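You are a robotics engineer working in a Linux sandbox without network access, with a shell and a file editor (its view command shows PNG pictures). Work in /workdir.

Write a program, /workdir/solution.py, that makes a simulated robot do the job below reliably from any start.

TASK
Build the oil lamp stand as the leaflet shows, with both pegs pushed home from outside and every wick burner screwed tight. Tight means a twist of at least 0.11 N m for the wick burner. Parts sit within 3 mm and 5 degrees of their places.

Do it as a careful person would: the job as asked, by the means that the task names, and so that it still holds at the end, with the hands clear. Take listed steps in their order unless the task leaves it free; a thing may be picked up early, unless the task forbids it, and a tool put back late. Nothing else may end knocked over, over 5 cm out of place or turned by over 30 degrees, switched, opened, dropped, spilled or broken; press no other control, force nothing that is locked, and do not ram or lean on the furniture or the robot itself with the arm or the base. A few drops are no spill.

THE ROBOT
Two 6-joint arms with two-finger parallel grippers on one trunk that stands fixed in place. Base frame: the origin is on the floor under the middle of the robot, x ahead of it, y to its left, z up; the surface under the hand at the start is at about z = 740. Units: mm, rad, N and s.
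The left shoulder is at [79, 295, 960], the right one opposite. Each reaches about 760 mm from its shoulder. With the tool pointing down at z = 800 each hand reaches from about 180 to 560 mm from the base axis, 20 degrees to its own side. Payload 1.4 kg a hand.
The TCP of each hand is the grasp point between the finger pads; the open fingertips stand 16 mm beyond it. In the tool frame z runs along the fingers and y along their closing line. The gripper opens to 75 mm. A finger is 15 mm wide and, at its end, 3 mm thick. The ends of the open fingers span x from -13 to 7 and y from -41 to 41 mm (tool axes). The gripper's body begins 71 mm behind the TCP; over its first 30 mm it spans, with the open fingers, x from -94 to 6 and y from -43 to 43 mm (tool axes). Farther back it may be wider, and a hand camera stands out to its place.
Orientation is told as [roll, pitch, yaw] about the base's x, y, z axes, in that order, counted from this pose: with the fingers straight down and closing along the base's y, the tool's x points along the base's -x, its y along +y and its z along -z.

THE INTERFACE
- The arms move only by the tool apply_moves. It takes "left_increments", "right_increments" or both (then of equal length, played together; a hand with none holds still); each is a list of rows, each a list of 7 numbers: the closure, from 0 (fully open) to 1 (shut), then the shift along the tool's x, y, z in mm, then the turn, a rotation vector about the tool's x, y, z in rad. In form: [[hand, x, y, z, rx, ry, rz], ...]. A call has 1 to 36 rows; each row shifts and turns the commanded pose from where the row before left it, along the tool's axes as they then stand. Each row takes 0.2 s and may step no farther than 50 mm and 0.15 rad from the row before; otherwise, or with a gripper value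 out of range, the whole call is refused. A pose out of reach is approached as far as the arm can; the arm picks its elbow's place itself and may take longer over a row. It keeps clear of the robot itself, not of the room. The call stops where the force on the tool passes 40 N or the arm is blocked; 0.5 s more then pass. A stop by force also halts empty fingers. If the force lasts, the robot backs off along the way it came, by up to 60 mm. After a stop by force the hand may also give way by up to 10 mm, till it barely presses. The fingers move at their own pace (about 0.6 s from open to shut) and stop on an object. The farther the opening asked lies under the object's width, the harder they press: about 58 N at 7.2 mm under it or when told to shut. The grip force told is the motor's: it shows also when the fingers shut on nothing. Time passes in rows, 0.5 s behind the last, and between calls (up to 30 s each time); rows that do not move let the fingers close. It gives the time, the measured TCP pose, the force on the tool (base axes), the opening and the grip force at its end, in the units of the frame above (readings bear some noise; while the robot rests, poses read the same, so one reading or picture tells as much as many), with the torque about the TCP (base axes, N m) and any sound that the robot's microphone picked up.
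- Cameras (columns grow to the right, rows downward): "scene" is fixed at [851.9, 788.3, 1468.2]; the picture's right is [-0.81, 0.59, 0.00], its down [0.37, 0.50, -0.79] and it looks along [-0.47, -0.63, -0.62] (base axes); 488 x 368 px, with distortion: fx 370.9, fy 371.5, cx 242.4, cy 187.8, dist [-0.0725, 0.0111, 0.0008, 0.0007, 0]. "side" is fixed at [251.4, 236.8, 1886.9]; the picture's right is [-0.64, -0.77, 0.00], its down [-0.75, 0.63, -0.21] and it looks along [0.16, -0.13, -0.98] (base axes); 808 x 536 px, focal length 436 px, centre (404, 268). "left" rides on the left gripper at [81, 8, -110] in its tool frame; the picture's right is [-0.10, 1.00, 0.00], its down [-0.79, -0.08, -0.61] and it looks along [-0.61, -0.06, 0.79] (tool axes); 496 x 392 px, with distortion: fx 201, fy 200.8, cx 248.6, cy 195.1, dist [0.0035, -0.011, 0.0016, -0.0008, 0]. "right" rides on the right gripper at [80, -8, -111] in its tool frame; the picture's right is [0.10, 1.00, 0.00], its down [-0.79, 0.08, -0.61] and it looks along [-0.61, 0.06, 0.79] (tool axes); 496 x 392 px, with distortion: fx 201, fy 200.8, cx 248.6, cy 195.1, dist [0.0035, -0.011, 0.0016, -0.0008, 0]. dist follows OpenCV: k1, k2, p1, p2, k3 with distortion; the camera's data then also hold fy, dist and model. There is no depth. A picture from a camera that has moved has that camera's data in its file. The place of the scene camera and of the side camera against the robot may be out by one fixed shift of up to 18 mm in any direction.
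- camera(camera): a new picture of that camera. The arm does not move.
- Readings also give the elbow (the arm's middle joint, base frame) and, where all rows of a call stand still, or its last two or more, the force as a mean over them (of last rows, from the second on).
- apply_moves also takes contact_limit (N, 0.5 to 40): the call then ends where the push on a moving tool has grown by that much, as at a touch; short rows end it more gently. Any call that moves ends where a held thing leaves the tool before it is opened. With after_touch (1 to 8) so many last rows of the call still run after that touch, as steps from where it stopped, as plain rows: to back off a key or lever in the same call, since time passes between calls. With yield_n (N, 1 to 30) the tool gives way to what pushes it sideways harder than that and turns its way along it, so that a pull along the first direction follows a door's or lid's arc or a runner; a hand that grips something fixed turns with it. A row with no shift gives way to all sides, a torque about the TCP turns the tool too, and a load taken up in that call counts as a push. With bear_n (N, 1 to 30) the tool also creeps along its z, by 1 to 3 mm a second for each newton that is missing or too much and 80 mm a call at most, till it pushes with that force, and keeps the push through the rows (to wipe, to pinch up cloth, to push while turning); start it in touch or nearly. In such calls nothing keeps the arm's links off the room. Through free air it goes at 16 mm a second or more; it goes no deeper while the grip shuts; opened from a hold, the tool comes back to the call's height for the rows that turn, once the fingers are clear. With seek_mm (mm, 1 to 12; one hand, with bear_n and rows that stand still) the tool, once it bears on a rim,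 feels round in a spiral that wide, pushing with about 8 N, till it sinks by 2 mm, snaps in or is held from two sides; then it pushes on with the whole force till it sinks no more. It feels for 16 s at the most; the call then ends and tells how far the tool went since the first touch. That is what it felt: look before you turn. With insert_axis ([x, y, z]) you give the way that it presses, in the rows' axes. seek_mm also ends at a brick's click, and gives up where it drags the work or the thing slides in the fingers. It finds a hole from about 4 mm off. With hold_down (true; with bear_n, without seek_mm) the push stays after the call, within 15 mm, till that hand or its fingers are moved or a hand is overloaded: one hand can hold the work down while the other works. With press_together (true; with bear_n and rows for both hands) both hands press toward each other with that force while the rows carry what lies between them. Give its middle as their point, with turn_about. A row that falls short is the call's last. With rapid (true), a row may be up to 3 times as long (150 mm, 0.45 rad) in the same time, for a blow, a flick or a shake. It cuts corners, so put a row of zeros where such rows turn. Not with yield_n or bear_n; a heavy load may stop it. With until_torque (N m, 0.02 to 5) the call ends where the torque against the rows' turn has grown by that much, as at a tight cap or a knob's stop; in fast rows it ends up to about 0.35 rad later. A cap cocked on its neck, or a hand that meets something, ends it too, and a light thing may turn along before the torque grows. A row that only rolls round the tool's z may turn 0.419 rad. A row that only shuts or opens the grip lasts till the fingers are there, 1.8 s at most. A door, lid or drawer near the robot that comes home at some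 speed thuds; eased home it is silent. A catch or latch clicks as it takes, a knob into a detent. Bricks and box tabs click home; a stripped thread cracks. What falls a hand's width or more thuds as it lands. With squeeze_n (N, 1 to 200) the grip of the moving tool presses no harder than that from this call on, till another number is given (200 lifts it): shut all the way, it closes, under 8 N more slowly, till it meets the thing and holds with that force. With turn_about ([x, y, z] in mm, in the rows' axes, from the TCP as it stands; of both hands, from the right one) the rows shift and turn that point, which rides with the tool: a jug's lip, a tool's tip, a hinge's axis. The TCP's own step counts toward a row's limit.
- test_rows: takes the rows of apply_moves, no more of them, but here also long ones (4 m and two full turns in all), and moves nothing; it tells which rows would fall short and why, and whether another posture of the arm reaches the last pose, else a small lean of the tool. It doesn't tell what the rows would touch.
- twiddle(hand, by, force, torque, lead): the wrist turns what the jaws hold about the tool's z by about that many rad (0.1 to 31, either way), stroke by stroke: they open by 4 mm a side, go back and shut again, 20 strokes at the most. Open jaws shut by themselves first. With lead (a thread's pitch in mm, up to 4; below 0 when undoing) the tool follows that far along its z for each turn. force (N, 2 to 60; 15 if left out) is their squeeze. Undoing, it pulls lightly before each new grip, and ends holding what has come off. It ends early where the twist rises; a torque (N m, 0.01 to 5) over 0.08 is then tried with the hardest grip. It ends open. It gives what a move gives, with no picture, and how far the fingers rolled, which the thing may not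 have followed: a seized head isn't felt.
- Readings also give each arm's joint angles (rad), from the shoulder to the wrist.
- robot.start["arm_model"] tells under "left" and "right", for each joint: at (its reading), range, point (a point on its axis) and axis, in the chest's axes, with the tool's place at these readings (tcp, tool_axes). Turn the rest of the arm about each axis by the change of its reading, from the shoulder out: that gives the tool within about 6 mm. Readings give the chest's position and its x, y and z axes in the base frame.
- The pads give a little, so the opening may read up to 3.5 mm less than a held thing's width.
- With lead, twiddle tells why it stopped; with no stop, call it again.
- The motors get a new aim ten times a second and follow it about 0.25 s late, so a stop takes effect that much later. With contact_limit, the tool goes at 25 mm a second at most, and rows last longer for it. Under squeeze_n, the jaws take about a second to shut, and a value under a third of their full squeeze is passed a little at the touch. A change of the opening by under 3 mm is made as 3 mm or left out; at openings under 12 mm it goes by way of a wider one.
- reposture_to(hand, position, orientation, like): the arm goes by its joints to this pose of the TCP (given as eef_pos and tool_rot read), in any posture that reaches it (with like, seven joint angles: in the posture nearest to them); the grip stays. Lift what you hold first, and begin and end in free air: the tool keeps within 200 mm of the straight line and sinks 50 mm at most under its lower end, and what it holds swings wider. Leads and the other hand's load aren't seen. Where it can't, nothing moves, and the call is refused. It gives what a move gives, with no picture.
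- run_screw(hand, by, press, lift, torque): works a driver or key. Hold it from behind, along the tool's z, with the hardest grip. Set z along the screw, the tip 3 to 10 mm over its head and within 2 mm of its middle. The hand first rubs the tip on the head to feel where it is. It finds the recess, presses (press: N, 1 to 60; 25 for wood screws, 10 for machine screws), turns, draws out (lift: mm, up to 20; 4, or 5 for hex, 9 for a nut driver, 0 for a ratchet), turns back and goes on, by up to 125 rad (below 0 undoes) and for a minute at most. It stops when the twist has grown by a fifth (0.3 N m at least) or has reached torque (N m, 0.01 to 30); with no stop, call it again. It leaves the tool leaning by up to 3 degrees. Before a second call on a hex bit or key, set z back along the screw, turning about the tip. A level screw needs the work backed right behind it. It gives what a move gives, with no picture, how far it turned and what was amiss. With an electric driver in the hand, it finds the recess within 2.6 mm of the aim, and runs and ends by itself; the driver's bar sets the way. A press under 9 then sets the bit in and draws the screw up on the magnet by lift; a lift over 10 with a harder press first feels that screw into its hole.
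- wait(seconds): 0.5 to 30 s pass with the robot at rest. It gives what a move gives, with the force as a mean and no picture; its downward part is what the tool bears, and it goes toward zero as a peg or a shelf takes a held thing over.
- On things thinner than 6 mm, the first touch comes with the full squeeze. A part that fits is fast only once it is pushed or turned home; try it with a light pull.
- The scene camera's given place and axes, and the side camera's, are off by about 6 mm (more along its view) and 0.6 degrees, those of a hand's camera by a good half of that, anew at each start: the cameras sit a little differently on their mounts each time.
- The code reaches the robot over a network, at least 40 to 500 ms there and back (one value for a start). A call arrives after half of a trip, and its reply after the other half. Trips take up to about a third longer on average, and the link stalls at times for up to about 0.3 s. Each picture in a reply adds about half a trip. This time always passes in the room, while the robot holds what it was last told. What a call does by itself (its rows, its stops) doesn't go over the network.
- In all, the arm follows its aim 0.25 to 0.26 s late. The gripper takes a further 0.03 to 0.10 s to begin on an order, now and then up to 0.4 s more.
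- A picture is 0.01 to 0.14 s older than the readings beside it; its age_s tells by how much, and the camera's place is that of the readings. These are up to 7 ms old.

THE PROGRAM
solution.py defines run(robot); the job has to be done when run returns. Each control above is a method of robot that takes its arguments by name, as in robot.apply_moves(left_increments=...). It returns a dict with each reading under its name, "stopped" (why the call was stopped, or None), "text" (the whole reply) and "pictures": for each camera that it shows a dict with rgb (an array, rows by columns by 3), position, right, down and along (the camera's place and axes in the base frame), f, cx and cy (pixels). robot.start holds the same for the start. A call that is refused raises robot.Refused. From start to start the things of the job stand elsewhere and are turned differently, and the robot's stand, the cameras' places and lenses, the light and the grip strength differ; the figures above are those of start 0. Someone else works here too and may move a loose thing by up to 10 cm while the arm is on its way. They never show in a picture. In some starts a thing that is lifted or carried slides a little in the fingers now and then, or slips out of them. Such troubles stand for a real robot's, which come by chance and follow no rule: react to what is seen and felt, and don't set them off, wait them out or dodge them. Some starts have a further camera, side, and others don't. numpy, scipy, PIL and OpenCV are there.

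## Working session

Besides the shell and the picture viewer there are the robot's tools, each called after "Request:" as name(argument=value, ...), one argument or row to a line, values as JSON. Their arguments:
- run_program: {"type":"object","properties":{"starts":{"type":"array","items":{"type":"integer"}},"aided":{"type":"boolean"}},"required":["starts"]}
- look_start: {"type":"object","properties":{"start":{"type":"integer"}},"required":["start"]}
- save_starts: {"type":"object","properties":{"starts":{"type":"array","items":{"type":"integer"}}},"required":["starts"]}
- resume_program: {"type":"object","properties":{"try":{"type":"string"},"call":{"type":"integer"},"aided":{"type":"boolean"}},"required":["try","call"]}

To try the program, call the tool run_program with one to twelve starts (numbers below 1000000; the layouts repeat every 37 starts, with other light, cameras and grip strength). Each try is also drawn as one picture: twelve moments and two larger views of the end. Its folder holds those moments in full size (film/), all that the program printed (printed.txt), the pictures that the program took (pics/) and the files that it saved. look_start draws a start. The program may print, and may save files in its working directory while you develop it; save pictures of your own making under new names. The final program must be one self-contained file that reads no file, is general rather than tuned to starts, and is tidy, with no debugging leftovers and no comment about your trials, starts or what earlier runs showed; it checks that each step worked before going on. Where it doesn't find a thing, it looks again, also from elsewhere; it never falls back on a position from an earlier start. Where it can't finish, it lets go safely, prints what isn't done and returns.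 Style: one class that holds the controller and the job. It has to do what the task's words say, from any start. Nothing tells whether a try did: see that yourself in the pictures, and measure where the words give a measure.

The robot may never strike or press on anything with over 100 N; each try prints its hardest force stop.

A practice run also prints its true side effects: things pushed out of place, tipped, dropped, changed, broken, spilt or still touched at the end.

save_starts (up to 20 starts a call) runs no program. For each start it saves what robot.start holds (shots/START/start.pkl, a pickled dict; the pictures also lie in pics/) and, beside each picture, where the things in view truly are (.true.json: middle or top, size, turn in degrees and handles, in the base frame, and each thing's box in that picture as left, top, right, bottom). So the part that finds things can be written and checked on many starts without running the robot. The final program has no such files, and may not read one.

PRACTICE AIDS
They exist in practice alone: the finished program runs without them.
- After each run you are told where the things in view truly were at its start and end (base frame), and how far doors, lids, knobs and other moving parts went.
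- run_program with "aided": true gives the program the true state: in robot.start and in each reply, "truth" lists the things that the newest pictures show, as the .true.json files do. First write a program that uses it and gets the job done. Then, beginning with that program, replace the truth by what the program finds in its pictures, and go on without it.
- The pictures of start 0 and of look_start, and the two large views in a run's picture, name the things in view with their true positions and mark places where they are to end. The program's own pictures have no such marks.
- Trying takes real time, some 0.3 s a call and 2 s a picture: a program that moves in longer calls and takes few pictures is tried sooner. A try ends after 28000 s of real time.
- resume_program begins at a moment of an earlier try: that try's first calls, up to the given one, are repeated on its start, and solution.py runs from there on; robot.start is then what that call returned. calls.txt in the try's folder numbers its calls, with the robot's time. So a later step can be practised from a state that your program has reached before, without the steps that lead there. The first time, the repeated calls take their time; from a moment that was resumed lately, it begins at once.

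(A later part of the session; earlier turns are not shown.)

```bash
cd /workdir && cat src/e_grip.py
```

```text
    # ------------------------------------------------------------ finding the parts

    def survey(self):
        """Looks over the whole table, and maps the parts and whatever else stands there."""
        tours = []
        for arm in self.arms:
            self.calibrate_camera(self.view(arm, self.robot.start["pictures"][arm.name]))
        for arm in self.arms:
            tours.append([])
            for x, y, heading, tilt in LOOKOUTS:
                self.travel(arm, aimed([x, y * arm.side, 972], heading * arm.side, tilt))
                tours[-1].append((arm, self.picture(arm), self.reading))
        views = self.map_out(tours)
        views += map(self.outline, self.hunt())
        for view in views:
            view.frame = self.frames(view.arm, view.joints)[1] @ view.arm.camera.frame
        top, heights = carve(views, self.bodies() + TRUNK)
        self.table_top = ndimage.distance_transform_edt(np.pad(top, 1))[1:-1, 1:-1] * CELL
        self.note_clutter(heights)

    def outline(self, view):
        """Keeps no more of a view than where it shows the bare table."""
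        view.cloth, view.joints = np.uint8(likeness(view, "cloth") > 0.5), view.arm.joints
        grey = view.image.mean(2)
        view.bright = np.uint8(grey > 0.7 * np.median(np.append(grey[view.cloth > 0], 80)))
        view.image = view.light = view.chroma = view.maps = None
        return view

    def map_out(self, tours):
        """Works through each arm's pictures twice, in one order after another till all agree."""
        blank, latest = self.state(), self.reading
        for attempt in range(12):
            del self.things[:], self.nodes[len(blank[1]):]
            first = 2 * (attempt // 2) % len(tours[0])
            shots = [shot for tour in tours[::(-1) ** attempt] for shot in tour[first:] + tour[:first]]
            for _ in range(2):
                self.restore(blank)
                together = np.reshape([lever(thing.frame[:3, 3] - 400 * X) for thing in self.things], (-1, 6))
                apart = np.kron(np.eye(len(self.things)), spread([3, 3, 0.1], [0.002, 0.002, 0.03]))
                self.covariance = block_diag(
                    self.covariance, apart + together @ spread([6, 6, 0], [0, 0, 0.02]) @ together.T)
                views = []
                for arm, picture, reading in shots:
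                    self.take(reading)
                    views.append(self.outline(self.look(arm, picture)))
            found, amiss = np.sum([(view.found, view.amiss) for view in views], 0)
            self.note_map(attempt, found, amiss)
            if amiss < found * (0.15 + 0.03 * attempt) and self.sure("base") and self.sure("rail"):
                break
        self.take(latest)
        return views

    def note_map(self, *values):
        pass

    def peek(self, point, nearest=170):
        """Looks at a point from one of the places that a hand can get to."""
        options, count = [], 400
        for arm in self.arms:
            swing = np.arctan2(*(point - shoulder(arm.side))[1::-1])
            tools = aimed(point, swing + self.random.uniform(-1.2, 1.2, count), self.random.uniform(0, 0.7, count))
            ranges = self.random.uniform(nearest, 450, count)
            rays = unit(self.random.uniform([-0.55, -0.6, 1], [-0.1, 0.6, 1], (count, 3)))
            tools = tools @ shift(-ranges[:, None] * rays - arm.mount[:3, 3])
            joints = self.reach(arm, tools, spare=0.08)
            able = np.flatnonzero(np.isfinite(joints[:, 0]))
            for index in able[self.clearance(arm, joints[able], OPENING, self.obstacles(arm)) > 35]:
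                eye = apply(tools[index], arm.mount[None, :3, 3])[0]
                screened = hidden((point + 60 * unit(eye - point))[None], eye, solids_of(self.bodies()))[0]
                cost = ranges[index] + self.random.uniform(0, 150) + 200 * screened + 40 * arm.parked
                options.append((cost + 300 * (np.linalg.norm(eye - self.where(arm.camera)[:3, 3]) < 90),
                                arm, tools[index]))
        if not options:
            return None
        _, arm, tool = min(options, key=lambda each: each[0])
        self.travel(arm, tool, OPENING)
        return self.look(arm)

    def hunt(self):
        """Takes more views, of the likeliest places first, while parts are missing."""
        for _ in range(12):
            if not self.missing():
                return
            places = [self.where(thing)[:3, 3] for thing in self.things if not thing.trusted]
            if places:
                place = places[self.random.integers(len(places))]
            elif self.hints:
                place = self.hints.pop()
            else:
                place = self.random.uniform([200, -600, TABLE], [750, 650, TABLE])
            view = self.peek(np.r_[place[:2], TABLE + 20], nearest=250)
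            if view:
                yield view

    # ------------------------------------------------------------ choosing moves

    def seats(self):
        return [seat for step in self.steps for seat in step]

    def seat_pose(self, seat, height=0.0):
        """Where a part belongs, or so much before that on its way in."""
        if seat.on is None:
            return self.where(seat.thing)
        under = self.where(seat.on.thing) if seat.on.thing else self.seat_pose(seat.on)
        return under @ seat.frame @ shift(height * Z)

    def planned(self, steps):
        return [(SHAPES[seat.kind], self.seat_pose(seat)) for step in steps for seat in step if not seat.thing]

    def loose(self, *kinds):
        return [thing for kind in kinds or GRIPS.keys() - {"rail"} for thing in self.sure(kind) if not thing.seat]

    def strain(self, joints):
        """A cost for postures near the ends of the joints' travel."""
        spare = np.minimum(joints - LOWEST, HIGHEST - joints).min(-1)
        return 0.12 / spare + 2 * ramp(joints[..., 2], 1.0, 0.4) ** 2 + 0.3 * joints[..., 5] ** 2

    def rate(self, arm, kind, frame, bodies, slack, way_in=LIFT):
        """The cost of each grip, under each symmetry, on a part at a pose among other bodies."""
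        choices = GRIPS[kind]
        tools = frame @ SYMMETRIES[kind] @ np.array([grip.frame for grip in choices])[:, None]
        widths = np.array([grip.width for grip in choices])[:, None]
        costs = np.full(tools.shape[:2], np.inf)
        joints = self.reach(arm, np.stack([tools, tools @ shift(-18 * Z), tools @ shift(-STANDOFF * Z),
                                           shift(way_in) @ tools]))
        able = np.isfinite(joints[..., 0]).all(0) & (tools[..., 2, 2] < 0.1)
        others = solids_of(bodies + TRUNK)
        for width in np.unique(widths[able.any(1)]):
            chosen, wide = able & (widths == width), min(width + 2 * slack, OPENING)
            room = np.full(chosen.shape, 99.0)
            for stage, gap in ((0, wide), (0, width), (1, wide), (2, wide), (3, width)):
                room[chosen] = np.minimum(room[chosen], self.clearance(arm, joints[stage][chosen], gap, others))
                chosen &= room > 1.5
            costs[chosen] = 4 / room[chosen] + self.strain(joints[0][chosen])
        lean = np.arctan2(-tools[..., 2, 0], -tools[..., 2, 2])
        return (costs + 2 * (lean - 0.2) ** 2 + 3 * tools[..., 2, 1] ** 2
                + np.array([grip.cost for grip in choices])[:, None])

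    def station(self, kind, frame, bodies, slack, way_in=LIFT, thing=None, seat=None):
        """A pose at which a part is taken or left, with the costs of all grips of both arms."""
        costs = np.array([self.rate(arm, kind, frame, bodies, slack, way_in) for arm in self.arms])
        return Record(kind=kind, frame=frame, thing=thing, seat=seat, costs=costs, best=costs.min(2))

    def start_of(self, thing, bodies):
        return self.station(thing.kind, self.where(thing), bodies, SLACK, thing=thing)

    def stops_for(self, thing):
        """Free places on the table where a part can be left, in the rests that may help."""
        bodies = self.bodies(thing) + self.planned(self.steps)
        grid = np.mgrid[250:500:15, -540:541:15, TABLE + 15:TABLE + 16].reshape(3, -1).T
        solids = solids_of(bodies + TRUNK)
        room = np.min([distance(grid, solids), sample(self.clutter, grid), sample(self.table_top, grid) + 10], 0)
        awkward = np.linalg.norm(np.abs(grid[:, :2]) - [350, 170], axis=1) / 8
        families = RESTS[thing.kind][thing.kind == "peg":1 if self.upright(thing) and thing.kind != "peg" else None]
        stops = []
        for _ in range(8):
            best = np.argmax(np.minimum(room, 110) - awkward)
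            for frame in shift(grid[best] - 15 * Z) @ np.concatenate([family[::2] for family in families]):
                skin = apply(frame, thing.shape.skin)
                if min(distance(skin, solids).min(), sample(self.clutter, skin).min(),
                       sample(self.table_top, skin).min() - 10) > 12:
                    stops.append(self.station(thing.kind, frame, bodies, SLACK))
                    stops[-1].best += (110 - min(room[best], 110)) / 30
            room = np.minimum(room, np.linalg.norm(grid - grid[best], axis=1) - 60)
        return stops

    def find_way(self, things, seats, ignored=()):
        """The first move of the cheapest way from a part to a seat or, with no seats, aside."""
        def link(one, two):
            return (one.best + two.best).min() if one.kind == two.kind else np.inf

        starts = [self.start_of(thing, self.bodies(thing, *ignored)) for thing in things]
        ends = [self.station(seat.kind, self.seat_pose(seat, seat.short),
                             self.bodies(*ignored, *(thing for thing in things if thing.parent)), 5,
                             (seat.rim + 8) * self.seat_pose(seat)[:3, 2], seat=seat) for seat in seats]
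        direct = np.array([[link(start, end) for end in ends] for start in starts])
        pairs = sorted(zip(*linear_sum_assignment(np.minimum(direct, 25))), key=lambda pair: direct[pair])
        if pairs and direct[pairs[0]] < 14:
            return self.move_between(starts[pairs[0][0]], ends[pairs[0][1]])
        for start in sorted(starts, key=lambda each: each.best.min()):
            if np.isinf(start.best.min()):
                break
            stops = self.stops_for(start.thing)
            nodes = [start, *stops, *ends]
            graph = np.array([[np.inf if one.seat else link(one, two) + 6 for two in nodes] for one in nodes])
            costs, before = csgraph.dijkstra(graph, indices=0, return_predecessors=True)
            costs[:len(nodes) - len(ends) if ends else 1] = np.inf
            if np.isfinite(costs.min()):
                first = costs.argmin()
                while before[first]:
                    first = before[first]
                return self.move_between(start, nodes[first])
        return None

    def move_between(self, start, end):
        arm, index = np.unravel_index((start.best + end.best).argmin(), start.best.shape)
        taken, left = (SYMMETRIES[start.kind][each.costs[arm, index].argmin()] for each in (start, end))
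        grip = GRIPS[start.kind][index]
        return Record(arm=self.arms[arm], thing=start.thing, end=end, width=grip.width,
                      turn=taken @ inverse(left), grip=left @ grip.frame)

    def in_the_way(self, things, arm, tools, gap):
        """Those of some things that the arm would touch with its tool at these poses."""
        centres, radii = self.balls(arm, self.reach(arm, tools, spare=0.0), gap)
        return [thing for thing in things if np.nanmin(distance(
            centres.reshape(-1, 3), solids_of([(thing.shape, self.where(thing))])).reshape(-1, len(radii)) - radii) < 2]

    def next_move(self, things, seats):
        """A move that brings one of these parts on, if need be by clearing a neighbour away."""
        move = self.find_way(things, seats)
        if move:
            return move
        movable = [thing for thing in self.loose() if thing not in things
                   and np.isfinite(self.start_of(thing, self.bodies(thing)).best.min())]
        move = self.find_way(things, seats, movable)
        if move:
            tools = np.array([self.where(move.thing) @ move.turn, move.end.frame]) @ move.grip
            tools = np.concatenate([tools, tools @ shift(-18 * Z), tools @ shift(-STANDOFF * Z), shift(LIFT) @ tools])
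            return self.clearing(self.in_the_way(movable, move.arm, tools, move.width + 2 * SLACK + 2))
        raise Setback("no grip reaches the %s" % things[0].kind)

    def clearing(self, things):
        move = self.find_way(things, []) if things else None
        if not move:
            raise Setback("there is no room to work")
        return move

    # ------------------------------------------------------------ taking and carrying

    def sight(self, arm, thing, doubt):
        """Takes a picture in which a thing has to be found, if need be a little out of place."""
        view = self.look(arm)
        return thing in self.things and (self.found(thing) or self.measure(view, thing, doubt))

    def in_tool_axes(self, arm, covariance, thing):
        """A covariance about the point of pinch in the tool's axes, as one of a thing's pose."""
        tool = self.where(arm.tool)
        change = lever(self.where(thing)[:3, 3] - apply(tool, PINCH[None])[0]) @ twice(tool[:3, :3])
        return change @ covariance @ change.T

    def approach(self, arm, thing, grip, gap, alone=True):
        """Brings the open fingers round a part, and makes sure on the way that it is still there."""
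        def at(back):
            return self.where(thing) @ grip @ shift(-back * Z)

        def check(needed):
            if not self.sight(arm, thing, self.sliding(thing, 5, 0.1)):
                if thing in self.things and (needed or self.amiss(thing) and thing.seen.colour < 0.2):
                    self.lose(thing)
                if thing not in self.things:
                    raise Setback("the %s is not where it was" % thing.kind)

        far = self.reach(arm, between(at(STANDOFF), at(120)))
        if np.isfinite(far).all() and self.clearance(arm, far, gap, self.obstacles(arm)).min() > 5:
            self.travel(arm, at(120), gap, alone)
            check(needed=False)
            self.glide(arm, at(STANDOFF), pace=25)
        else:
            self.travel(arm, at(STANDOFF), gap, alone)
        check(needed=True)
        self.settle(arm, at(STANDOFF), 4, shift(PINCH), tries=1)
        self.glide(arm, at(12))
        self.look(arm)
        if thing not in self.things:
            raise Setback("the %s is not where it was" % thing.kind)
        self.settle(arm, at(0), 1.5, shift(PINCH), tries=3)
        if np.linalg.norm(self.miss(arm, at(0), shift(PINCH))[:3]) > 5:
            raise Setback("the hand does not get to the %s" % thing.kind)

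    def shut_on(self, arms, thing, widths):
        self.fingers(arms, 0, squeeze_n=SQUEEZE[thing.kind])
        if not all(-5 < self.gap(arm) - width < 3 for arm, width in zip(arms, widths)):
            self.loosen(thing, self.sliding(thing, 4, 0.1))
            raise Setback("the fingers missed the %s" % thing.kind)

    def pick(self, move):
        arm, thing = move.arm, move.thing
        thing.frame = thing.frame @ move.turn
        self.approach(arm, thing, move.grip, min(move.width + 2 * SLACK, OPENING))
        self.shut_on([arm], thing, [move.width])
        arm.origin, arm.width = self.where(thing), self.gap(arm)
        self.hold(arm, thing, move.grip)
        self.look(arm)
        self.glide(arm, shift(LIFT) @ self.where(arm.tool))
        self.check_load(arm)

    def hold(self, arm, thing, grip):
        """Notes that the fingers have shut on a thing, and so have centred and squared it."""
        self.attach(thing, arm.tool)
        self.loosen(thing, self.in_tool_axes(arm, spread([0.7, 3, 0.3], [0.04, 0.006, 0.06]), thing))
        arm.load = thing
        sight = unit(self.where(thing)[:3, 3] - self.where(arm.camera)[:3, 3])
        bias = spread(0.15, 0.006)
        bias[:3, :3] += 2.0 ** 2 * np.outer(sight, sight)
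        self.assume(arm.image, thing, np.eye(4), bias)
        offset = difference(shift(PINCH), thing.frame @ grip @ shift(PINCH))
        slopes = np.zeros((6, len(self.covariance)))
        slopes[:, thing.at] = lever(PINCH - thing.frame[:3, 3])
        information = np.diag([0, 1 / 0.4 ** 2, 0, 1 / 0.01 ** 2, 0, 1 / 0.01 ** 2])
        self.update(slopes, information, information @ offset)

    def holds(self, arm):
        return self.gap(arm) > arm.width - 6

    def check_load(self, arm):
        """Looks how the carried thing now sits between the fingers."""
        thing = arm.load
        if not self.holds(arm):
            raise Setback("the %s slipped out" % thing.kind)
        self.loosen(thing, self.in_tool_axes(arm, spread([0.3, 0.05, 0.3], [0.002, 0.006, 0.002]), thing))
        doubt = self.in_tool_axes(arm, spread([4, 0.3, 4], [0.01, 0.15, 0.01]), thing)
        if not self.sight(arm, thing, doubt) and self.amiss(thing) and not self.sight(arm, thing, 4 * doubt):
            raise Setback("the %s is not seen in the hand" % thing.kind)

    def carrying(self, arm, frame):
        """The tool pose that brings the carried thing to a pose."""
        return frame @ inverse(arm.load.frame)

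    def align(self, arm, target, tolerance, rounds):
        """Brings the carried thing to a pose that a function gives, by sight."""
        for _ in range(rounds):
            self.check_load(arm)
            if self.settle(arm, self.carrying(arm, target()), tolerance, arm.load.frame) == 0:
                return

    def release(self, arm, parent):
        """Lets go of the carried thing and draws the hand back."""
        thing, arm.load = arm.load, None
        self.attach(thing, parent)
        self.loosen(thing, spread(1, np.array([1, 1, thing.kind not in ROUND]) * 0.02))
        self.fingers([arm], self.gap(arm) + 11)
        self.relax(arm)
        self.glide(arm, self.where(arm.tool) @ shift(-STANDOFF * Z))
        if not self.sight(arm, thing, spread(3, 0.06)):
            if thing in self.things:
                self.lose(thing)
            raise Setback("the %s did not stay where it was left" % thing.kind)

    def set_down(self, arm, frame):
        """Leaves the carried part on the table."""
        self.travel(arm, self.carrying(arm, shift(LIFT) @ frame))
        self.align(arm, lambda: shift(6 * Z) @ frame, 1.5, rounds=2)
        self.glide(arm, self.carrying(arm, shift(-2 * Z) @ frame), pace=5, learn=False)
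        self.release(arm, None)
```

```bash
cd /workdir && cat src/f_job.py
```

```text
    # ------------------------------------------------------------ putting parts into their seats

    def offset(self, thing, seat):
        """How a part is shifted and turned from its seat, in the seat's axes."""
        step = difference(inverse(self.seat_pose(seat)) @ self.where(thing), np.eye(4))
        if thing.kind in ROUND:
            step[3:] = np.cross(Z, (inverse(self.seat_pose(seat)) @ self.where(thing))[:3, 2])
        return step

    def in_place(self, thing, seat, short=0.0):
        step = self.offset(thing, seat)
        step[2] -= np.clip(step[2], 0, short)
        return np.linalg.norm(step[:3]) < 2.6 and np.linalg.norm(step[3:]) < np.radians(4.3)

    def sink(self, arm, seat, height):
        """Moves the carried part along its way in, with no regard to where it is sideways."""
        way = (height - self.offset(arm.load, seat)[2]) * self.seat_pose(seat)[:3, 2]
        self.glide(arm, shift(way) @ self.where(arm.tool), pace=6, learn=False)

    def feel_round(self, arm, seat, depth):
        """Slides the carried part over the rim of its seat in a spiral, till it drops in."""
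        touch = self.offset(arm.load, seat)[2]
        for inner in (1.0, 2.5, 4.0):
            angles, radii = np.linspace(0, 6 * np.pi, 33), np.linspace(inner, inner + 1.5, 33)
            points = np.column_stack([radii * np.cos(angles), radii * np.sin(angles), np.full(33, touch - 3.5)])
            way = self.through(arm, self.carrying(arm, self.seat_pose(seat) @ shift(points)))
            self.send([(arm, self.with_lead(arm, way[1:]))])
            if self.offset(arm.load, seat)[2] < touch - min(depth, 2):
                return

    def enter(self, arm, seat):
        """Brings the carried part into the mouth of its seat, by sight and by touch."""
        thing, depth = arm.load, min((seat.rim - seat.short) / 2, 3)
        for attempt in range(9):
            aside = shift(np.r_[self.random.normal(0, 0.25 * (attempt > 1) * np.sqrt(attempt), 2), 0])
            self.align(arm, lambda: self.seat_pose(seat, seat.rim + 4) @ aside, 0.8, rounds=3)
            self.glide(arm, self.carrying(arm, self.seat_pose(seat, seat.rim - 6) @ aside), pace=5, learn=False)
            if attempt % 2 and seat.kind != "burner" and self.offset(thing, seat)[2] > seat.rim - depth:
                self.feel_round(arm, seat, depth)
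            self.loosen(seat.on.thing, spread([0.3, 0.3, 0.05], 0.002))
            self.check_load(arm)
            if self.offset(thing, seat)[2] < seat.rim - depth:
                return
            self.sink(arm, seat, seat.rim + 4)
        raise Setback("the %s does not find its seat" % seat.kind)

    def insert(self, arm, seat):
        thing = arm.load
        over = seat.rim + (34 if seat.kind == "chimney" else 18)
        for height in (over, over - 10):
            tool = self.carrying(arm, self.seat_pose(seat, height))
            if np.isfinite(self.reach(arm, tool)).all():
                break
        self.travel(arm, tool)
        self.enter(arm, seat)
        for force in (0, 6, 11):
            if force:
                self.press([(arm, -force * self.seat_pose(seat)[:3, 2], self.where(thing)[:3, 3])])
            self.sink(arm, seat, seat.short - 3)
            if self.offset(thing, seat)[2] < seat.short + (6 if seat.kind == "peg" else 1.2):
                break
        self.release(arm, seat.on.thing)
        self.confirm(thing, seat)

    def confirm(self, thing, seat):
        """Counts a part as seated, if it is seen in its seat."""
        short = {"peg": 22, "burner": 7}.get(seat.kind, 0)
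        for _ in range(2):
            if self.in_place(thing, seat, short):
                seat.thing, thing.seat, seat.done = thing, seat, not short
                return
            self.loosen(thing, spread(1, 0.02))
            self.peek(self.where(thing)[:3, 3] + 20 * Z)
        raise Setback("the %s does not sit right" % thing.kind)

    def carry_out(self, move):
        self.pick(move)
        if move.end.seat:
            self.insert(move.arm, move.end.seat)
        else:
            self.set_down(move.arm, move.end.frame)

    # ------------------------------------------------------------ the rail, in both hands

    def rail_grips(self, rail, seat, bodies):
        """For each arm, a grip on its own end of the rail; None if there is no such pair."""
        options, pairs = [[], []], []
        for arm, holds in zip(self.arms, options):
            end = int(self.where(rail)[1, 0] * arm.side > 0)
            costs = (self.rate(arm, "rail", self.where(rail), bodies, 8)
                     + self.rate(arm, "rail", self.seat_pose(seat), bodies, 8, (seat.rim + 14) * Z))[:, end]
            for index in np.argsort(costs)[:min(np.isfinite(costs).sum(), 12)]:
                frame = SYMMETRIES["rail"][end] @ GRIPS["rail"][index].frame
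                tools = self.where(rail) @ frame @ shift([[0, 0, 0], [0, 0, -STANDOFF]])
                centres, radii = self.balls(arm, self.reach(arm, tools), OPENING)
                holds.append(Record(arm=arm, frame=frame, width=GRIPS["rail"][index].width, cost=costs[index],
                                    centres=np.concatenate(centres), radii=np.tile(radii, 2)))
        for one, two in itertools.product(*options):
            room = (np.linalg.norm(one.centres[:, None] - two.centres, axis=2) - one.radii[:, None] - two.radii).min()
            if room > 25:
                pairs.append((one.cost + two.cost + 60 / room, one, two))
        return min(pairs, key=lambda pair: pair[0])[1:] if pairs else None

    def pinches(self):
        return np.array([apply(self.where(arm.tool), PINCH[None])[0] for arm in self.arms])

    def move_rail(self, rail, *frames, pace=12.0):
        """Takes the rail through some poses with both hands, and looks where it got to."""
        start, before = self.where(rail), self.pinches()
        way = np.concatenate([between(*leg) for leg in zip((start, *frames), frames)])
        try:
            self.follow([(arm, self.through(arm, way @ inverse(start) @ self.where(arm.tool)))
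                         for arm in self.arms], pace, learn=False)
        finally:
            after = self.pinches()
            turn = np.cross(unit(before[0] - before[1]), unit(after[0] - after[1]))
            rail.frame = shift(after.mean(0)) @ spin(turn) @ shift(-before.mean(0)) @ rail.frame
            size = min(0.3 + np.abs(after - before).max() / 30, 2.5)
            self.loosen(rail, spread(size, np.array([1, 4, 1]) * size / 200))
        if not all(map(self.holds, self.arms)):
            raise Setback("the rail slipped out")
        if not any([self.sight(arm, rail, spread(4, 0.04)) for arm in self.arms]):
            raise Setback("the rail is not seen in the hands")

    def rail_ends(self, rail, seat):
        """How far the rail's two holes are from their places."""
        holes = np.array([-X, X]) * POST_AT
        return apply(inverse(self.seat_pose(seat)) @ self.where(rail), holes) - holes

    def thread_rail(self, rail, seat):
        """Brings the rail's holes over both tenons."""
        for attempt in range(8):
            aside = shift(np.r_[self.random.normal(0, 0.25 * np.sqrt(attempt), 2), 0])
            for _ in range(4):
                self.move_rail(rail, self.seat_pose(seat, seat.rim + 3) @ aside)
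                if np.abs(self.rail_ends(rail, seat) - aside[:3, 3])[:, :2].max() < 0.7:
                    break
            self.move_rail(rail, self.seat_pose(seat, seat.rim - 6) @ aside, pace=5)
            if self.rail_ends(rail, seat)[:, 2].max() < seat.rim - 3:
                return
        raise Setback("the rail does not find the tenons")

    def let_rail_go(self):
        self.fingers(self.arms, min(max(arm.width for arm in self.arms) + 14, OPENING))
        for arm in self.arms:
            self.relax(arm)
        for arm in self.arms:
            self.glide(arm, self.where(arm.tool) @ shift(-STANDOFF * Z))

    def fit_rail(self, rail, seat):
        if self.where(rail)[:3, 0] @ self.seat_pose(seat)[:3, 0] < 0:
            rail.frame = rail.frame @ SYMMETRIES["rail"][1]
        holds = (self.rail_grips(rail, seat, self.bodies(rail))
                 or self.rail_grips(rail, seat, self.bodies(rail, *self.loose())))
        if not holds:
            raise Setback("no grips reach the rail")
        origin, over = self.where(rail), self.seat_pose(seat, seat.rim + 14)
        raised = shift((over[2, 3] - origin[2, 3]) * Z) @ origin
        way = np.concatenate([[origin], between(origin, raised), between(raised, over), [self.seat_pose(seat)]])
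        blocking = [thing for hold in holds for thing in self.in_the_way(self.loose(), hold.arm, np.concatenate(
            [way @ hold.frame, way[[0, -1]] @ hold.frame @ shift(-STANDOFF * Z)]), hold.width + 16)]
        blocking += [thing for thing in self.loose() if distance(
            apply(way[4:], rail.shape.skin).reshape(-1, 3), solids_of([(thing.shape, self.where(thing))])).min() < 8]
        if blocking:
            self.carry_out(self.clearing(blocking[:1]))
            return
        for hold in holds:
            self.approach(hold.arm, rail, hold.frame, min(hold.width + 16, OPENING), alone=hold is holds[0])
        self.shut_on(self.arms, rail, [hold.width for hold in holds])
        for arm in self.arms:
            arm.width = self.gap(arm)
        origin = self.where(rail)
        try:
            self.move_rail(rail, shift(20 * Z) @ origin)
            self.move_rail(rail, raised, over, pace=20)
            self.thread_rail(rail, seat)
            for height in (20, 5, -3):
                self.move_rail(rail, self.seat_pose(seat, height), pace=8)
        except Setback:
            with contextlib.suppress(Setback):
                lifted = shift((over[2, 3] - self.where(rail)[2, 3]) * Z) @ self.where(rail)
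                away = np.linalg.norm((self.where(rail) - origin)[:2, 3]) > 20
                self.move_rail(rail, *[lifted, raised] * int(away), origin)
            self.let_rail_go()
            self.lose(rail)
            raise
        self.attach(rail, seat.on.thing)
        self.loosen(rail, spread(1, 0.003))
        self.let_rail_go()
        for arm in self.arms:
            self.sight(arm, rail, spread(3, 0.02))
        self.confirm(rail, seat)

    # ------------------------------------------------------------ pegs and burners

    def push_pegs(self, seats):
        """Pushes both pegs home at once, so that each hand holds the stand against the other."""
        seats = sorted(seats, key=lambda seat: -self.seat_pose(seat)[1, 3])
        pushers = []
        for arm, seat in zip(self.arms, seats):
            out = self.seat_pose(seat)[:3, 2]
            costs = self.rate(arm, "push", self.seat_pose(seat), self.bodies(seat.thing), 1, 28 * out)
            if np.isinf(costs.min()):
                raise Setback("no fingertip reaches the end of a peg")
            index, turn = np.unravel_index(costs.argmin(), costs.shape)
            frame = SYMMETRIES["push"][turn] @ GRIPS["push"][index].frame
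            self.travel(arm, self.where(seat.thing) @ shift(12 * Z) @ frame, 0, alone=not pushers)
            for away in (4, 0):
                self.look(arm)
                self.glide(arm, self.seat_pose(seat, self.offset(seat.thing, seat)[2] + away) @ frame, pace=6)
                self.settle(arm, self.seat_pose(seat, self.offset(seat.thing, seat)[2] + away) @ frame, 1.5, tries=2)
            pushers.append(Record(arm=arm, seat=seat, out=out, frame=frame))
        for force in (4, 4, 7, 7, 11, 15, 19):
            self.press([(each.arm, -force * each.out, self.where(each.arm.tool)[:3, 3] + 12 * self.where(each.arm.tool)[:3, 2])
                        for each in pushers])
            left = [self.miss(each.arm, self.seat_pose(each.seat) @ each.frame)[:3] @ -each.out for each in pushers]
            if min(left) < -7 or (force >= 11 and sum(left) < 2):
                break
        self.loosen(self.steps[0][0].thing, spread([1, 3, 0], [0, 0, 0.005]))
        for each, height in zip(pushers, left):
            peg = each.seat.thing
            height = np.clip(height + np.mean(left) - height, 0, self.offset(peg, each.seat)[2])
            self.assume(peg, peg.parent, each.seat.frame @ shift(height * Z), spread(0.4, 0.015))
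            self.loosen(peg, np.pad(np.outer(each.out, each.out) * 3 ** 2, (0, 3)))
            self.relax(each.arm)
            self.glide(each.arm, shift(15 * each.out) @ self.where(each.arm.tool) @ shift(-25 * Z))
        for each in pushers:
            peg = each.seat.thing
            for _ in range(3):
                self.peek(self.where(peg)[:3, 3] + 40 * each.out, nearest=140)
                if self.found(peg):
                    each.seat.done = abs(self.offset(peg, each.seat)[2]) < 1.8
                    break
        if not all(seat.done for seat in seats):
            raise Setback("a peg is not home yet")

    def screwing_grip(self, burner):
        """The arm, the grip and the two headings between which a burner is best turned."""
        options, frame = [], shift(self.seat_pose(burner.seat)[:3, 3])
        for arm in self.arms:
            costs = np.maximum(*(self.rate(arm, "burner", shift(height * Z) @ frame, self.bodies(burner), 6)
                                 for height in (0, burner.seat.short)))
            for count in range(2, 10):
                spans = np.mean([np.roll(costs, -step, 1) for step in range(count + 1)], 0) + 24 / count
                index, first = np.unravel_index(spans.argmin(), spans.shape)
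                options.append((spans.min(), arm, GRIPS["burner"][index], first * np.pi / 12, count * np.pi / 12))
        cost, arm, grip, low, span = min(options, key=lambda each: each[0])
        if np.isinf(cost):
            raise Setback("no grip can turn a burner")
        return arm, grip, low + span, low

    def stroke(self, arm, tools, force, point):
        """Turns the gripped burner while bearing down, which keeps its lamp still. Gives the twist."""
        tools = tools[np.r_[0, 0, 0, :len(tools), -1, -1, -1]]
        way = self.through(arm, tools)[1:]
        aims = self.with_lead(arm, way)
        for index, (joints, tool) in enumerate(zip(way, tools)):
            push = -force * min((index + 1) / 3, 1) * Z
            turns = jacobian(arm.side, self.true_joints(arm, joints))
            aims[index] += np.r_[push, np.cross(point - tool[:3, 3], push)] @ turns / STIFFNESS
        if not self.send([(arm, aims)]):
            raise Setback("the arm met something")
        arm.lag = way[-1] - arm.joints
        twist = self.reading[arm.name + "_ft_torque"][2]
        self.send([(arm, np.linspace(arm.aim, arm.joints + arm.lead.mean(0), 4)[1:])])
        return twist

    def screw(self, seat):
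        burner, lamp = seat.thing, seat.on.thing
        arm, grip, high, low = self.screwing_grip(burner)

        def at(heading):
            centre = self.seat_pose(seat, self.offset(burner, seat)[2])[:3, 3]
            return shift(centre) @ spin(np.asarray(heading)[..., None] * Z) @ grip.frame

        self.travel(arm, at(high) @ shift(-STANDOFF * Z), grip.width + 12)
        self.sight(arm, burner, spread(2, 0.02))
        self.settle(arm, at(high) @ shift(-STANDOFF * Z), 3, tries=1)
        self.glide(arm, at(high))
        headings, turned, at_stop = np.linspace(high, low, int((high - low) / 0.11) + 2), 0.0, 0
        while turned < 45:
            self.sight(arm, burner, spread([0.5, 0.5, 2], 0.02))
            self.settle(arm, at(high), 1.0, shift(PINCH), tries=3)
            height = self.offset(burner, seat)[2]
            force = 11 if turned < 1.5 else 18 if height > 0.5 else min(22 + 4 * at_stop, 32)
            self.fingers([arm], 0, squeeze_n=50)
            if not -5 < self.gap(arm) - grip.width < 3:
                raise Setback("the fingers missed a burner")
            twist = self.stroke(arm, at(headings), force, self.where(burner)[:3, 3])
            self.fingers([arm], grip.width + 12)
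            turned, at_stop = turned + high - low, at_stop + (height <= 0.5)
            self.note_stroke(arm, height, force, twist)
            sunk = np.clip((high - low) * PITCH / (2 * np.pi), 0, max(height, 0))
            burner.frame = shift(-sunk * Z) @ burner.frame
            self.loosen(burner, spread([0.1, 0.1, 0.5], [0.003, 0.003, 0]))
            self.loosen(lamp, spread([0.4, 0.4, 0.05], [0.004, 0.004, 0]))
            if at_stop >= 2 and twist > 0.2:
                seat.done = True
                break
            self.follow([(arm, self.through(arm, at(headings[::-1])))], 30)
        self.glide(arm, self.where(arm.tool) @ shift(-STANDOFF * Z))
        if not seat.done:
            raise Setback("a burner does not get tight")

    def note_stroke(self, *values):
        pass

    # ------------------------------------------------------------ the job

    def shut_in(self):
        """The parts that could no longer be taken by the time that their step comes."""
        return [thing for index, step in enumerate(self.steps) if index > 2
                for thing in self.loose(*{seat.kind for seat in step})
                if self.start_of(thing, self.bodies(*self.loose(), *self.sure("rail"))
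                                 + self.planned(self.steps[:index + 1])).best.min() > 10]

    def advance(self, step):
        """Does the next thing that a step of the leaflet needs."""
        kinds = {seat.kind for seat in step if not seat.thing}
        things, placed = self.loose(*kinds) if kinds else [], [seat for seat in step if seat.thing and not seat.done]
        if placed and placed[0].kind == "burner":
            self.screw(placed[0])
        elif not kinds:
            self.push_pegs(step)
        elif not things:
            raise Setback("the %s is not found" % min(kinds))
        elif kinds == {"base"}:
            step[0].thing, things[0].seat, step[0].done = things[0], step[0], True
        elif kinds == {"rail"}:
            self.fit_rail(things[0], step[0])
        else:
            early = self.shut_in() if kinds == {"post"} and not any(seat.thing for seat in step) else []
            self.carry_out(self.next_move(early, []) if early else
                           self.next_move(things, [seat for seat in step if not seat.thing]))

    def let_go(self, arm):
        """Frees a hand after a setback; what it still holds goes back to where it came from."""
        if arm.load and not self.holds(arm):
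            self.lose(arm.load)
            arm.load = None
        self.relax(arm)
        if arm.load:
            with contextlib.suppress(Setback):
                self.glide(arm, shift(25 * Z) @ self.where(arm.tool))
            self.set_down(arm, arm.origin)
        elif not arm.parked:
            if self.reading[arm.name + "_finger_force"] > 3:
                self.fingers([arm], self.gap(arm) + 12)
            with contextlib.suppress(Setback):
                self.glide(arm, self.where(arm.tool) @ shift(-STANDOFF * Z))

    def recover(self):
        for arm in self.arms:
            self.let_go(arm)
        for _ in self.hunt():
            pass
        self.note_clutter(self.heights)

    def build(self):
        self.survey()
        for step in self.steps:
            setbacks = 0
            for _ in range(30):
                try:
                    if any(arm.load for arm in self.arms) or self.upset:
                        self.upset = False
                        self.recover()
                    if all(seat.done for seat in step):
                        break
                    self.advance(step)
                except (Setback, self.robot.Refused) as setback:
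                    print("Setback:", setback)
                    setbacks, self.upset = setbacks + 1, True
                    if setbacks > 7:
                        return
            else:
                return

    def finish(self):
        """Leaves the hands empty and clear, and tells what is not done."""
        for arm in self.arms:
            with contextlib.suppress(Setback, self.robot.Refused):
                if self.upset:
                    self.let_go(arm)
                self.park(arm)
        undone = [seat.kind for seat in self.seats() if not seat.done]
        print("Not done: " + ", ".join(undone) if undone else "The lamp stand is built.")


def run(robot):
    job = LampStand(robot)
    job.build()
    job.finish()
```

```bash
cd /workdir && cat dev/dbg.py && cat dev/dry.py && cat dev/dry.sh; cat build.sh; cat mont.py
```

```text
import sys,pickle,time;sys.path[:0]=['/workdir/dev','/workdir']
from job import *
import job
from mont import mont
np.set_printoptions(precision=2,suppress=True,linewidth=200)
def kind_of(n):
    for k in('base','rail','post','peg','chimney','finial','burner','green','yellow'):
        if k in n: return k
def true_frame(t):
    k=kind_of(t['name']);R=spin(np.radians(t['yaw'])*Z);c=np.array(t['centre'],float)
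    if t['tilt']>45: R=R@spin(Y*np.pi/2*(-1 if k=='peg' else 1));return shift(c-R[:3,2]*t['size'][2]/2)@R
    return shift([c[0],c[1],t['foot_top_z'][0]])@R
def overlay(j,view,scale=2,flip=True,label=''):
    im=cv2.resize(view.image[:,:,::-1].clip(0,255).astype(np.uint8),None,fx=scale,fy=scale,interpolation=cv2.INTER_CUBIC)
    for t in j.things:
        s=edge_samples(view,t.shape,j.where(t),j.blockers(t));col=(0,255,0) if t.seen and t.seen.good else (0,0,255)
        for u in s.pixels: cv2.circle(im,tuple(((u+.5)*scale-.5).round().astype(int)),1 if scale>2 else 0,col,-1)
    c,_=cv2.findContours(cv2.resize(view.covered,None,fx=scale,fy=scale,interpolation=cv2.INTER_NEAREST),cv2.RETR_LIST,cv2.CHAIN_APPROX_NONE);cv2.drawContours(im,c,-1,(255,128,0),1)
    if flip: im=im[::-1,::-1].copy()
    cv2.putText(im,label,(4,16),0,.55,(0,255,255),1);return im

def truth_of(s):
    import json
    T=json.load(open(f'/workdir/shots/{s%37}/pics/000_scene.true.json'))['things'];out=[];n=0
    for t in T:
        F=true_frame(t);k=kind_of(t['name'])
        if k=='peg':
            n+=1
            if n==2: F=F@shift(52*Z)@spin(np.pi*X)
        out.append((k,F))
    return out
class Tap:
    """logs all calls"""
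    def __init__(s,r): s.r=r;s.start=r.start;s.Refused=r.Refused;s.log=[];s.n=0
    def __getattr__(s,name):
        def f(**k):
            o=getattr(s.r,name)(**k);s.n+=1
            c={q:v for q,v in o.items() if q!='pictures'};c['pictures']={n:{q:v for q,v in p.items() if q!='rgb'} for n,p in o.get('pictures',{}).items()}
            s.log=s.log[-20:]+[(name,k,c)]
            with open('log.pkl','ab') as f: pickle.dump((name,k,c),f)
            return o
        return f
def seed_truth(j,s):
    for k,T in truth_of(s): j.new_thing(k,T,spread([1,1,.1],[.001,.001,.012])).trusted=True
def startno():
    import os;return int(os.getcwd().split('start')[-1].split('_')[0])
def F(x,n=1): return np.round(np.array(x,float),n).tolist()
def shot(j,v,name,scale=2): cv2.imwrite(name+'.png',overlay(j,v,scale,label=name))
def warmup(j):
    for a in j.arms:
        v=j.snap(a,j.robot.start['pictures'][a.name]);j.calibrate_camera(v);j.track(v)
    for a in j.arms:
        for p,h,t in(((300,380,980),10,15),((330,200,960),-25,20),((400,330,960),-50,10),((300,400,1000),10,15)):
            j.travel(a,aimed(np.array(p)*[1,a.side,1],np.radians(h)*a.side,np.radians(t)));j.look(a)
def save(j,name):
    r=j.robot;pickle.dump(({k:v for k,v in vars(j).items() if k!='robot'}),open(f'ck_{name}.pkl','wb'));print('CK',name,'call',r.n+getattr(j,'n0',0),'t',j.reading['clock'])
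def restore(robot,path,cls=None):
    j=(cls or LampStand).__new__((cls or LampStand));j.__dict__.update(pickle.load(open(path,'rb')));j.robot=Tap(robot)
    for a in j.arms:
        if not hasattr(a,'image'): a.image=j.new_node(spread(0,0),parent=None,frame=np.eye(4))
    for t in j.things: t.shape=SHAPES[t.kind]
    return j
def sd(j,a,b): 
    _,J=j.relative(a,b);return F(np.sqrt(np.diag(J@j.covariance@J.T))*[1,1,1,1e3,1e3,1e3],2)
def D(a,b): return F(difference(a,b)*[1,1,1,57.3,57.3,57.3])
def txt(o): return ' | '.join(l for l in o['text'].split('\n') if not l.startswith(('left_','right_','chest','clock')))[:300]

def kinds(j,k): return [t for t in j.things if t.kind==k]
def park(j,a): j.travel(a,aimed([280,420*a.side,1000],.2*a.side,.25))
def tap_insert(j,a,seat,depth,name,tries=4,seek=True):
    th=a.load;at=lambda h:seat()@shift(h*Z);rel=lambda:F((inverse(seat())@j.where(th))[:3,3])+D(j.where(th),seat())[3:]
    j.travel(a,j.carrying(a,at(depth+20)));j.check_load(a)
    for k in range(tries):
        j.align(a,lambda:at(depth+2.5),.5);r0=rel()
        if k==0: shot(j,j.look(a),name+'_h')
        j.glide(a,j.carrying(a,at(depth-4)),5,learn=False);print(name,'tap',r0,rel())
        if rel()[2]<depth-2.2: return rel
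        if k<tries-1: j.glide(a,j.carrying(a,at(depth+2.5)))
    if seek:
        o=j.take(j.robot.apply_moves(**{a.name+'_increments':[[1,0,0,0,0,0,0]]*3},bear_n=10,seek_mm=3,insert_axis=(-seat()[:3,2]@j.where(a.tool)[:3,:3]).tolist()));print(txt(o)[50:],rel());j.relax(a)
    return rel

def feel(j,a,seat,rim,name):
    th=a.load;at=lambda h:seat()@shift(h*Z);rel=lambda:F((inverse(seat())@j.where(th))[:3,3])+D(j.where(th),seat())[3:]
    j.travel(a,j.carrying(a,at(rim+20)));j.check_load(a);j.align(a,lambda:at(rim+4),.9,2);r0=rel();shot(j,j.look(a),name+'_h')
    j.glide(a,j.carrying(a,at(rim-6)),5,learn=False);print(name,'tap',r0,rel());touch=rel()[2]
    if touch<rim-3: return rel
    for r0,r1 in((1,2.5),(2.5,4),(4,5.5),(5.5,7)):
        ang=np.linspace(0,6*np.pi,33);r=np.linspace(r0,r1,33);pts=np.c_[r*np.cos(ang),r*np.sin(ang),np.full(33,touch-3.5)]
        j.send([(a,j.with_lead(a,j.through(a,j.carrying(a,seat()@shift(pts)))[1:]))]);print(' spiral',r1,rel())
        if rel()[2]<touch-2: break
    return rel
def sink(j,a,seat,h,pace=6):
    j.glide(a,shift(seat()[:3,2]*(h-(inverse(seat())@j.where(a.load))[2,3]))@j.where(a.tool),pace,learn=False)

def load_log(run):
    import glob,os
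    d=glob.glob(f'/workdir/runs/{run}*')[0];L=[]
    with open(d+'/log.pkl','rb') as f:
        while True:
            try: L.append(pickle.load(f))
            except EOFError: break
    P=sorted(glob.glob(d+'/pics/*.png'),key=lambda p:int(os.path.basename(p).split('_')[0]))
    return d,L,P
def rgb(p): return cv2.imread(p)[:,:,::-1].copy()
from dbg import *
import os,traceback
class Refused(Exception): pass
class Dry(LampStand):
    def init(s,L):
        s.reading=dict(s.reading);s.out=[];s.worst=[];s.L=L;s.gaps={a.name:75. for a in s.arms};s.npic=0;s.nmove=0
        for a in s.arms: a.lead=a.lead*0
    def survey(s): pass
    def gap(s,a): return s.gaps[a.name]
    def relax(s,a): a.aim=a.joints
    def look(s,a,picture=None):
        s.npic+=1
        for t in s.things: t.seen=Record(good=True,share=1,count=50,colour=1,support=1)
    def hunt(s): return []
    def with_lead(s,a,path): return np.array(path)
    def send(s,aims,**o):
        s.nmove+=1
        for a,p in aims: a.aim=a.joints=np.array(p[-1])
        return True
    def follow(s,ways,pace,learn=True):
        s.nmove+=1;who=[f.name for f in traceback.extract_stack()[:-1] if f.filename.endswith('job.py') and f.name not in('build','advance','carry_out')]
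        for a,w in ways:
            P=np.concatenate([np.linspace(p,q,int(np.linalg.norm((p-q)*SWEEP)/6)+2) for p,q in zip(w,w[1:])])
            skip=[a.load]+[t for t in s.things if t is getattr(s,'gripped',None) or ('push_pegs' in who and t.kind=='peg')]
            o=s.other(a);c,r=s.balls(o,o.joints,s.gap(o));C,R=s.balls(a,P[::3] if len(ways)==1 else P[:1],s.gap(a))
            arms=(np.linalg.norm(C[:,R>10][:,:,None]-c[r>10],axis=-1)-R[R>10][:,None]-r[r>10]).min()
            room=s.clearance(a,P,s.gap(a),solids_of(s.bodies(*skip)+TRUNK)).min()
            if room<0.5 or arms<10: s.worst.append(f'{">".join(who)}:{getattr(s,"now","")} {room:.1f}/{arms:.0f}')
        for a,w in ways: a.aim=a.joints=np.array(w[-1])
    def fingers(s,arms,gap,**o):
        for a in arms: s.gaps[a.name]=gap if gap else 30.;s.reading[a.name+'_finger_force']=0
        if gap: s.gripped=None
    def travel(s,a,tool,gap=None,alone=True):
        super().travel(a,tool,gap,alone)
        if gap is not None: s.gaps[a.name]=gap
    def shut_on(s,arms,t,widths):
        s.gripped=t
        for a,w in zip(arms,widths): s.gaps[a.name]=w
    def press(s,p): pass
    def sink(s,a,seat,h): super().sink(a,seat,max(h,seat.short))
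    def glide(s,a,tool,pace=12.,learn=True):
        if a.load and sys._getframe(1).f_code.co_name=='set_down': tool=shift(2*Z)@tool
        super().glide(a,tool,pace,learn)
    def move_rail(s,rail,*fr,pace=12.):
        if pace==8 and (inverse(s.seat_pose(s.steps[2][0]))@fr[0])[2,3]<0: fr=[shift(3*Z)@fr[0]]
        super().move_rail(rail,*fr,pace=pace)
    def stroke(s,a,tools,force,point):
        s.gripped=[t for t in s.things if t.kind=='burner' and np.linalg.norm(s.where(t)[:3,3]-point)<1][0]
        s.follow([(a,s.through(a,tools))],10);return .25
    def note_stroke(s,*v): s.strokes+=1
    def screw(s,seat):
        s.strokes=0;s.now='screw';super().screw(seat);s.out.append(f's{s.strokes}')
    def push_pegs(s,seats):
        s.now='push'
        for q in seats: q.thing.frame=q.frame@shift(12*Z)
        p=s.press
        def press(x):
            for a,f,_ in x:
                q=max(seats,key=lambda q:s.seat_pose(q)[1,3]*a.side);h=s.offset(q.thing,q)[2];q.thing.frame=q.frame;s.glide(a,shift(unit(f)*h)@s.where(a.tool))
        s.press=press
        try: super().push_pegs(seats)
        finally: del s.press
    def carry_out(s,m):
        s.now=m.thing.kind;g=(s.where(m.thing)@m.turn@m.grip)
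        s.out.append(f'{m.thing.kind[:2]}{m.arm.name[0].upper()}{"" if m.end.seat else "*"}');super().carry_out(m)
    def fit_rail(s,*a): s.now='rail';super().fit_rail(*a)
def make(r):
    j=Dry(Record(start=pickle.load(open(f'/workdir/shots/{r%37}/start.pkl','rb')),Refused=Refused));j.init(r)
    p=f'/workdir/v/lay{r%37}.pkl'
    if os.path.exists(p): j.table_top,h,T=pickle.load(open(p,'rb'))
    else:
        T=truth_of(r);B=T[0][1];G=CELLS[:,:,0];h=288.*((G[...,0]>B[0,3]+225)&(abs(G[...,1]-B[1,3]+20)<210))
        j.table_top=ndimage.distance_transform_edt(np.pad((G[...,0]>{394:140}.get(0,B[0,3]-290))&(abs(G[...,1])<600),1))[1:-1,1:-1]*CELL
        if r%37==22: T=[(k,f) if k!='finial' else [q for q in pickle.load(open('/workdir/v/map59.pkl','rb'))[2] if q[0]=='finial'][0] for k,f in T]
        while sum(k=='burner' for k,f in T)<4:
            S=solids_of([(SHAPES[k],f) for k,f in T]);P=np.array([[x,y,750.] for x in range(300,460,20) for y in(-420,-380,-340,340,420,380)]);T.append(('burner',shift(P[distance(P,S).argmax()]-10*Z)))
    for k,f in T: j.new_thing(k,f,spread(.1,.001)).trusted=True
    j.note_clutter(h)
    for a in j.arms: a.joints=a.aim=j.reach(a,aimed([300,390*a.side,972],.1*a.side,.1))
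    return j
if __name__=='__main__':
  import io,collections
  for r in eval(sys.argv[1]):
    j=make(r);t0=time.time();b=io.StringIO()
    try:
        with contextlib.redirect_stdout(b): j.build();j.finish()
    except Exception: traceback.print_exc()
    c=collections.Counter(b.getvalue().strip().split('\n'));W={}
    for w in j.worst: k,v=w.rsplit(' ',1);W[k]=min(W.get(k,v),v,key=lambda v:float(v.split('/')[0]))
    print(r,f'{time.time()-t0:.0f}s p{j.npic} m{j.nmove}',' '.join(j.out),'|',[(k[:70],n) for k,n in c.items() if 'built' not in k] or 'ok',W or '',flush=True)
export OMP_NUM_THREADS=1; python dry.py "$1" > /tmp/a.txt 2>&1 & python dry.py "$2" > /tmp/b.txt 2>&1; wait; cat /tmp/a.txt /tmp/b.txt
#!/bin/sh
cd /workdir; cat src/[a-z]_*.py > dev/job.py
import sys,cv2,numpy as np
def mont(files,out,cols=2,scale=1.0,crop=None):
    ims=[]
    for f in files:
        im=cv2.imread(f) if isinstance(f,str) else f
        if crop: im=im[crop[1]:crop[3],crop[0]:crop[2]]
        if scale!=1: im=cv2.resize(im,None,fx=scale,fy=scale,interpolation=cv2.INTER_CUBIC if scale>1 else cv2.INTER_AREA)
        ims.append(im)
    h=max(i.shape[0] for i in ims); w=max(i.shape[1] for i in ims)
    rows=(len(ims)+cols-1)//cols
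    M=np.zeros((rows*h,cols*w,3),np.uint8)
    for k,i in enumerate(ims):
        M[(k//cols)*h:(k//cols)*h+i.shape[0],(k%cols)*w:(k%cols)*w+i.shape[1]]=i
    cv2.imwrite(out,M)
if __name__=='__main__':
    mont(sys.argv[4:],sys.argv[1],int(sys.argv[2]),float(sys.argv[3]))
```

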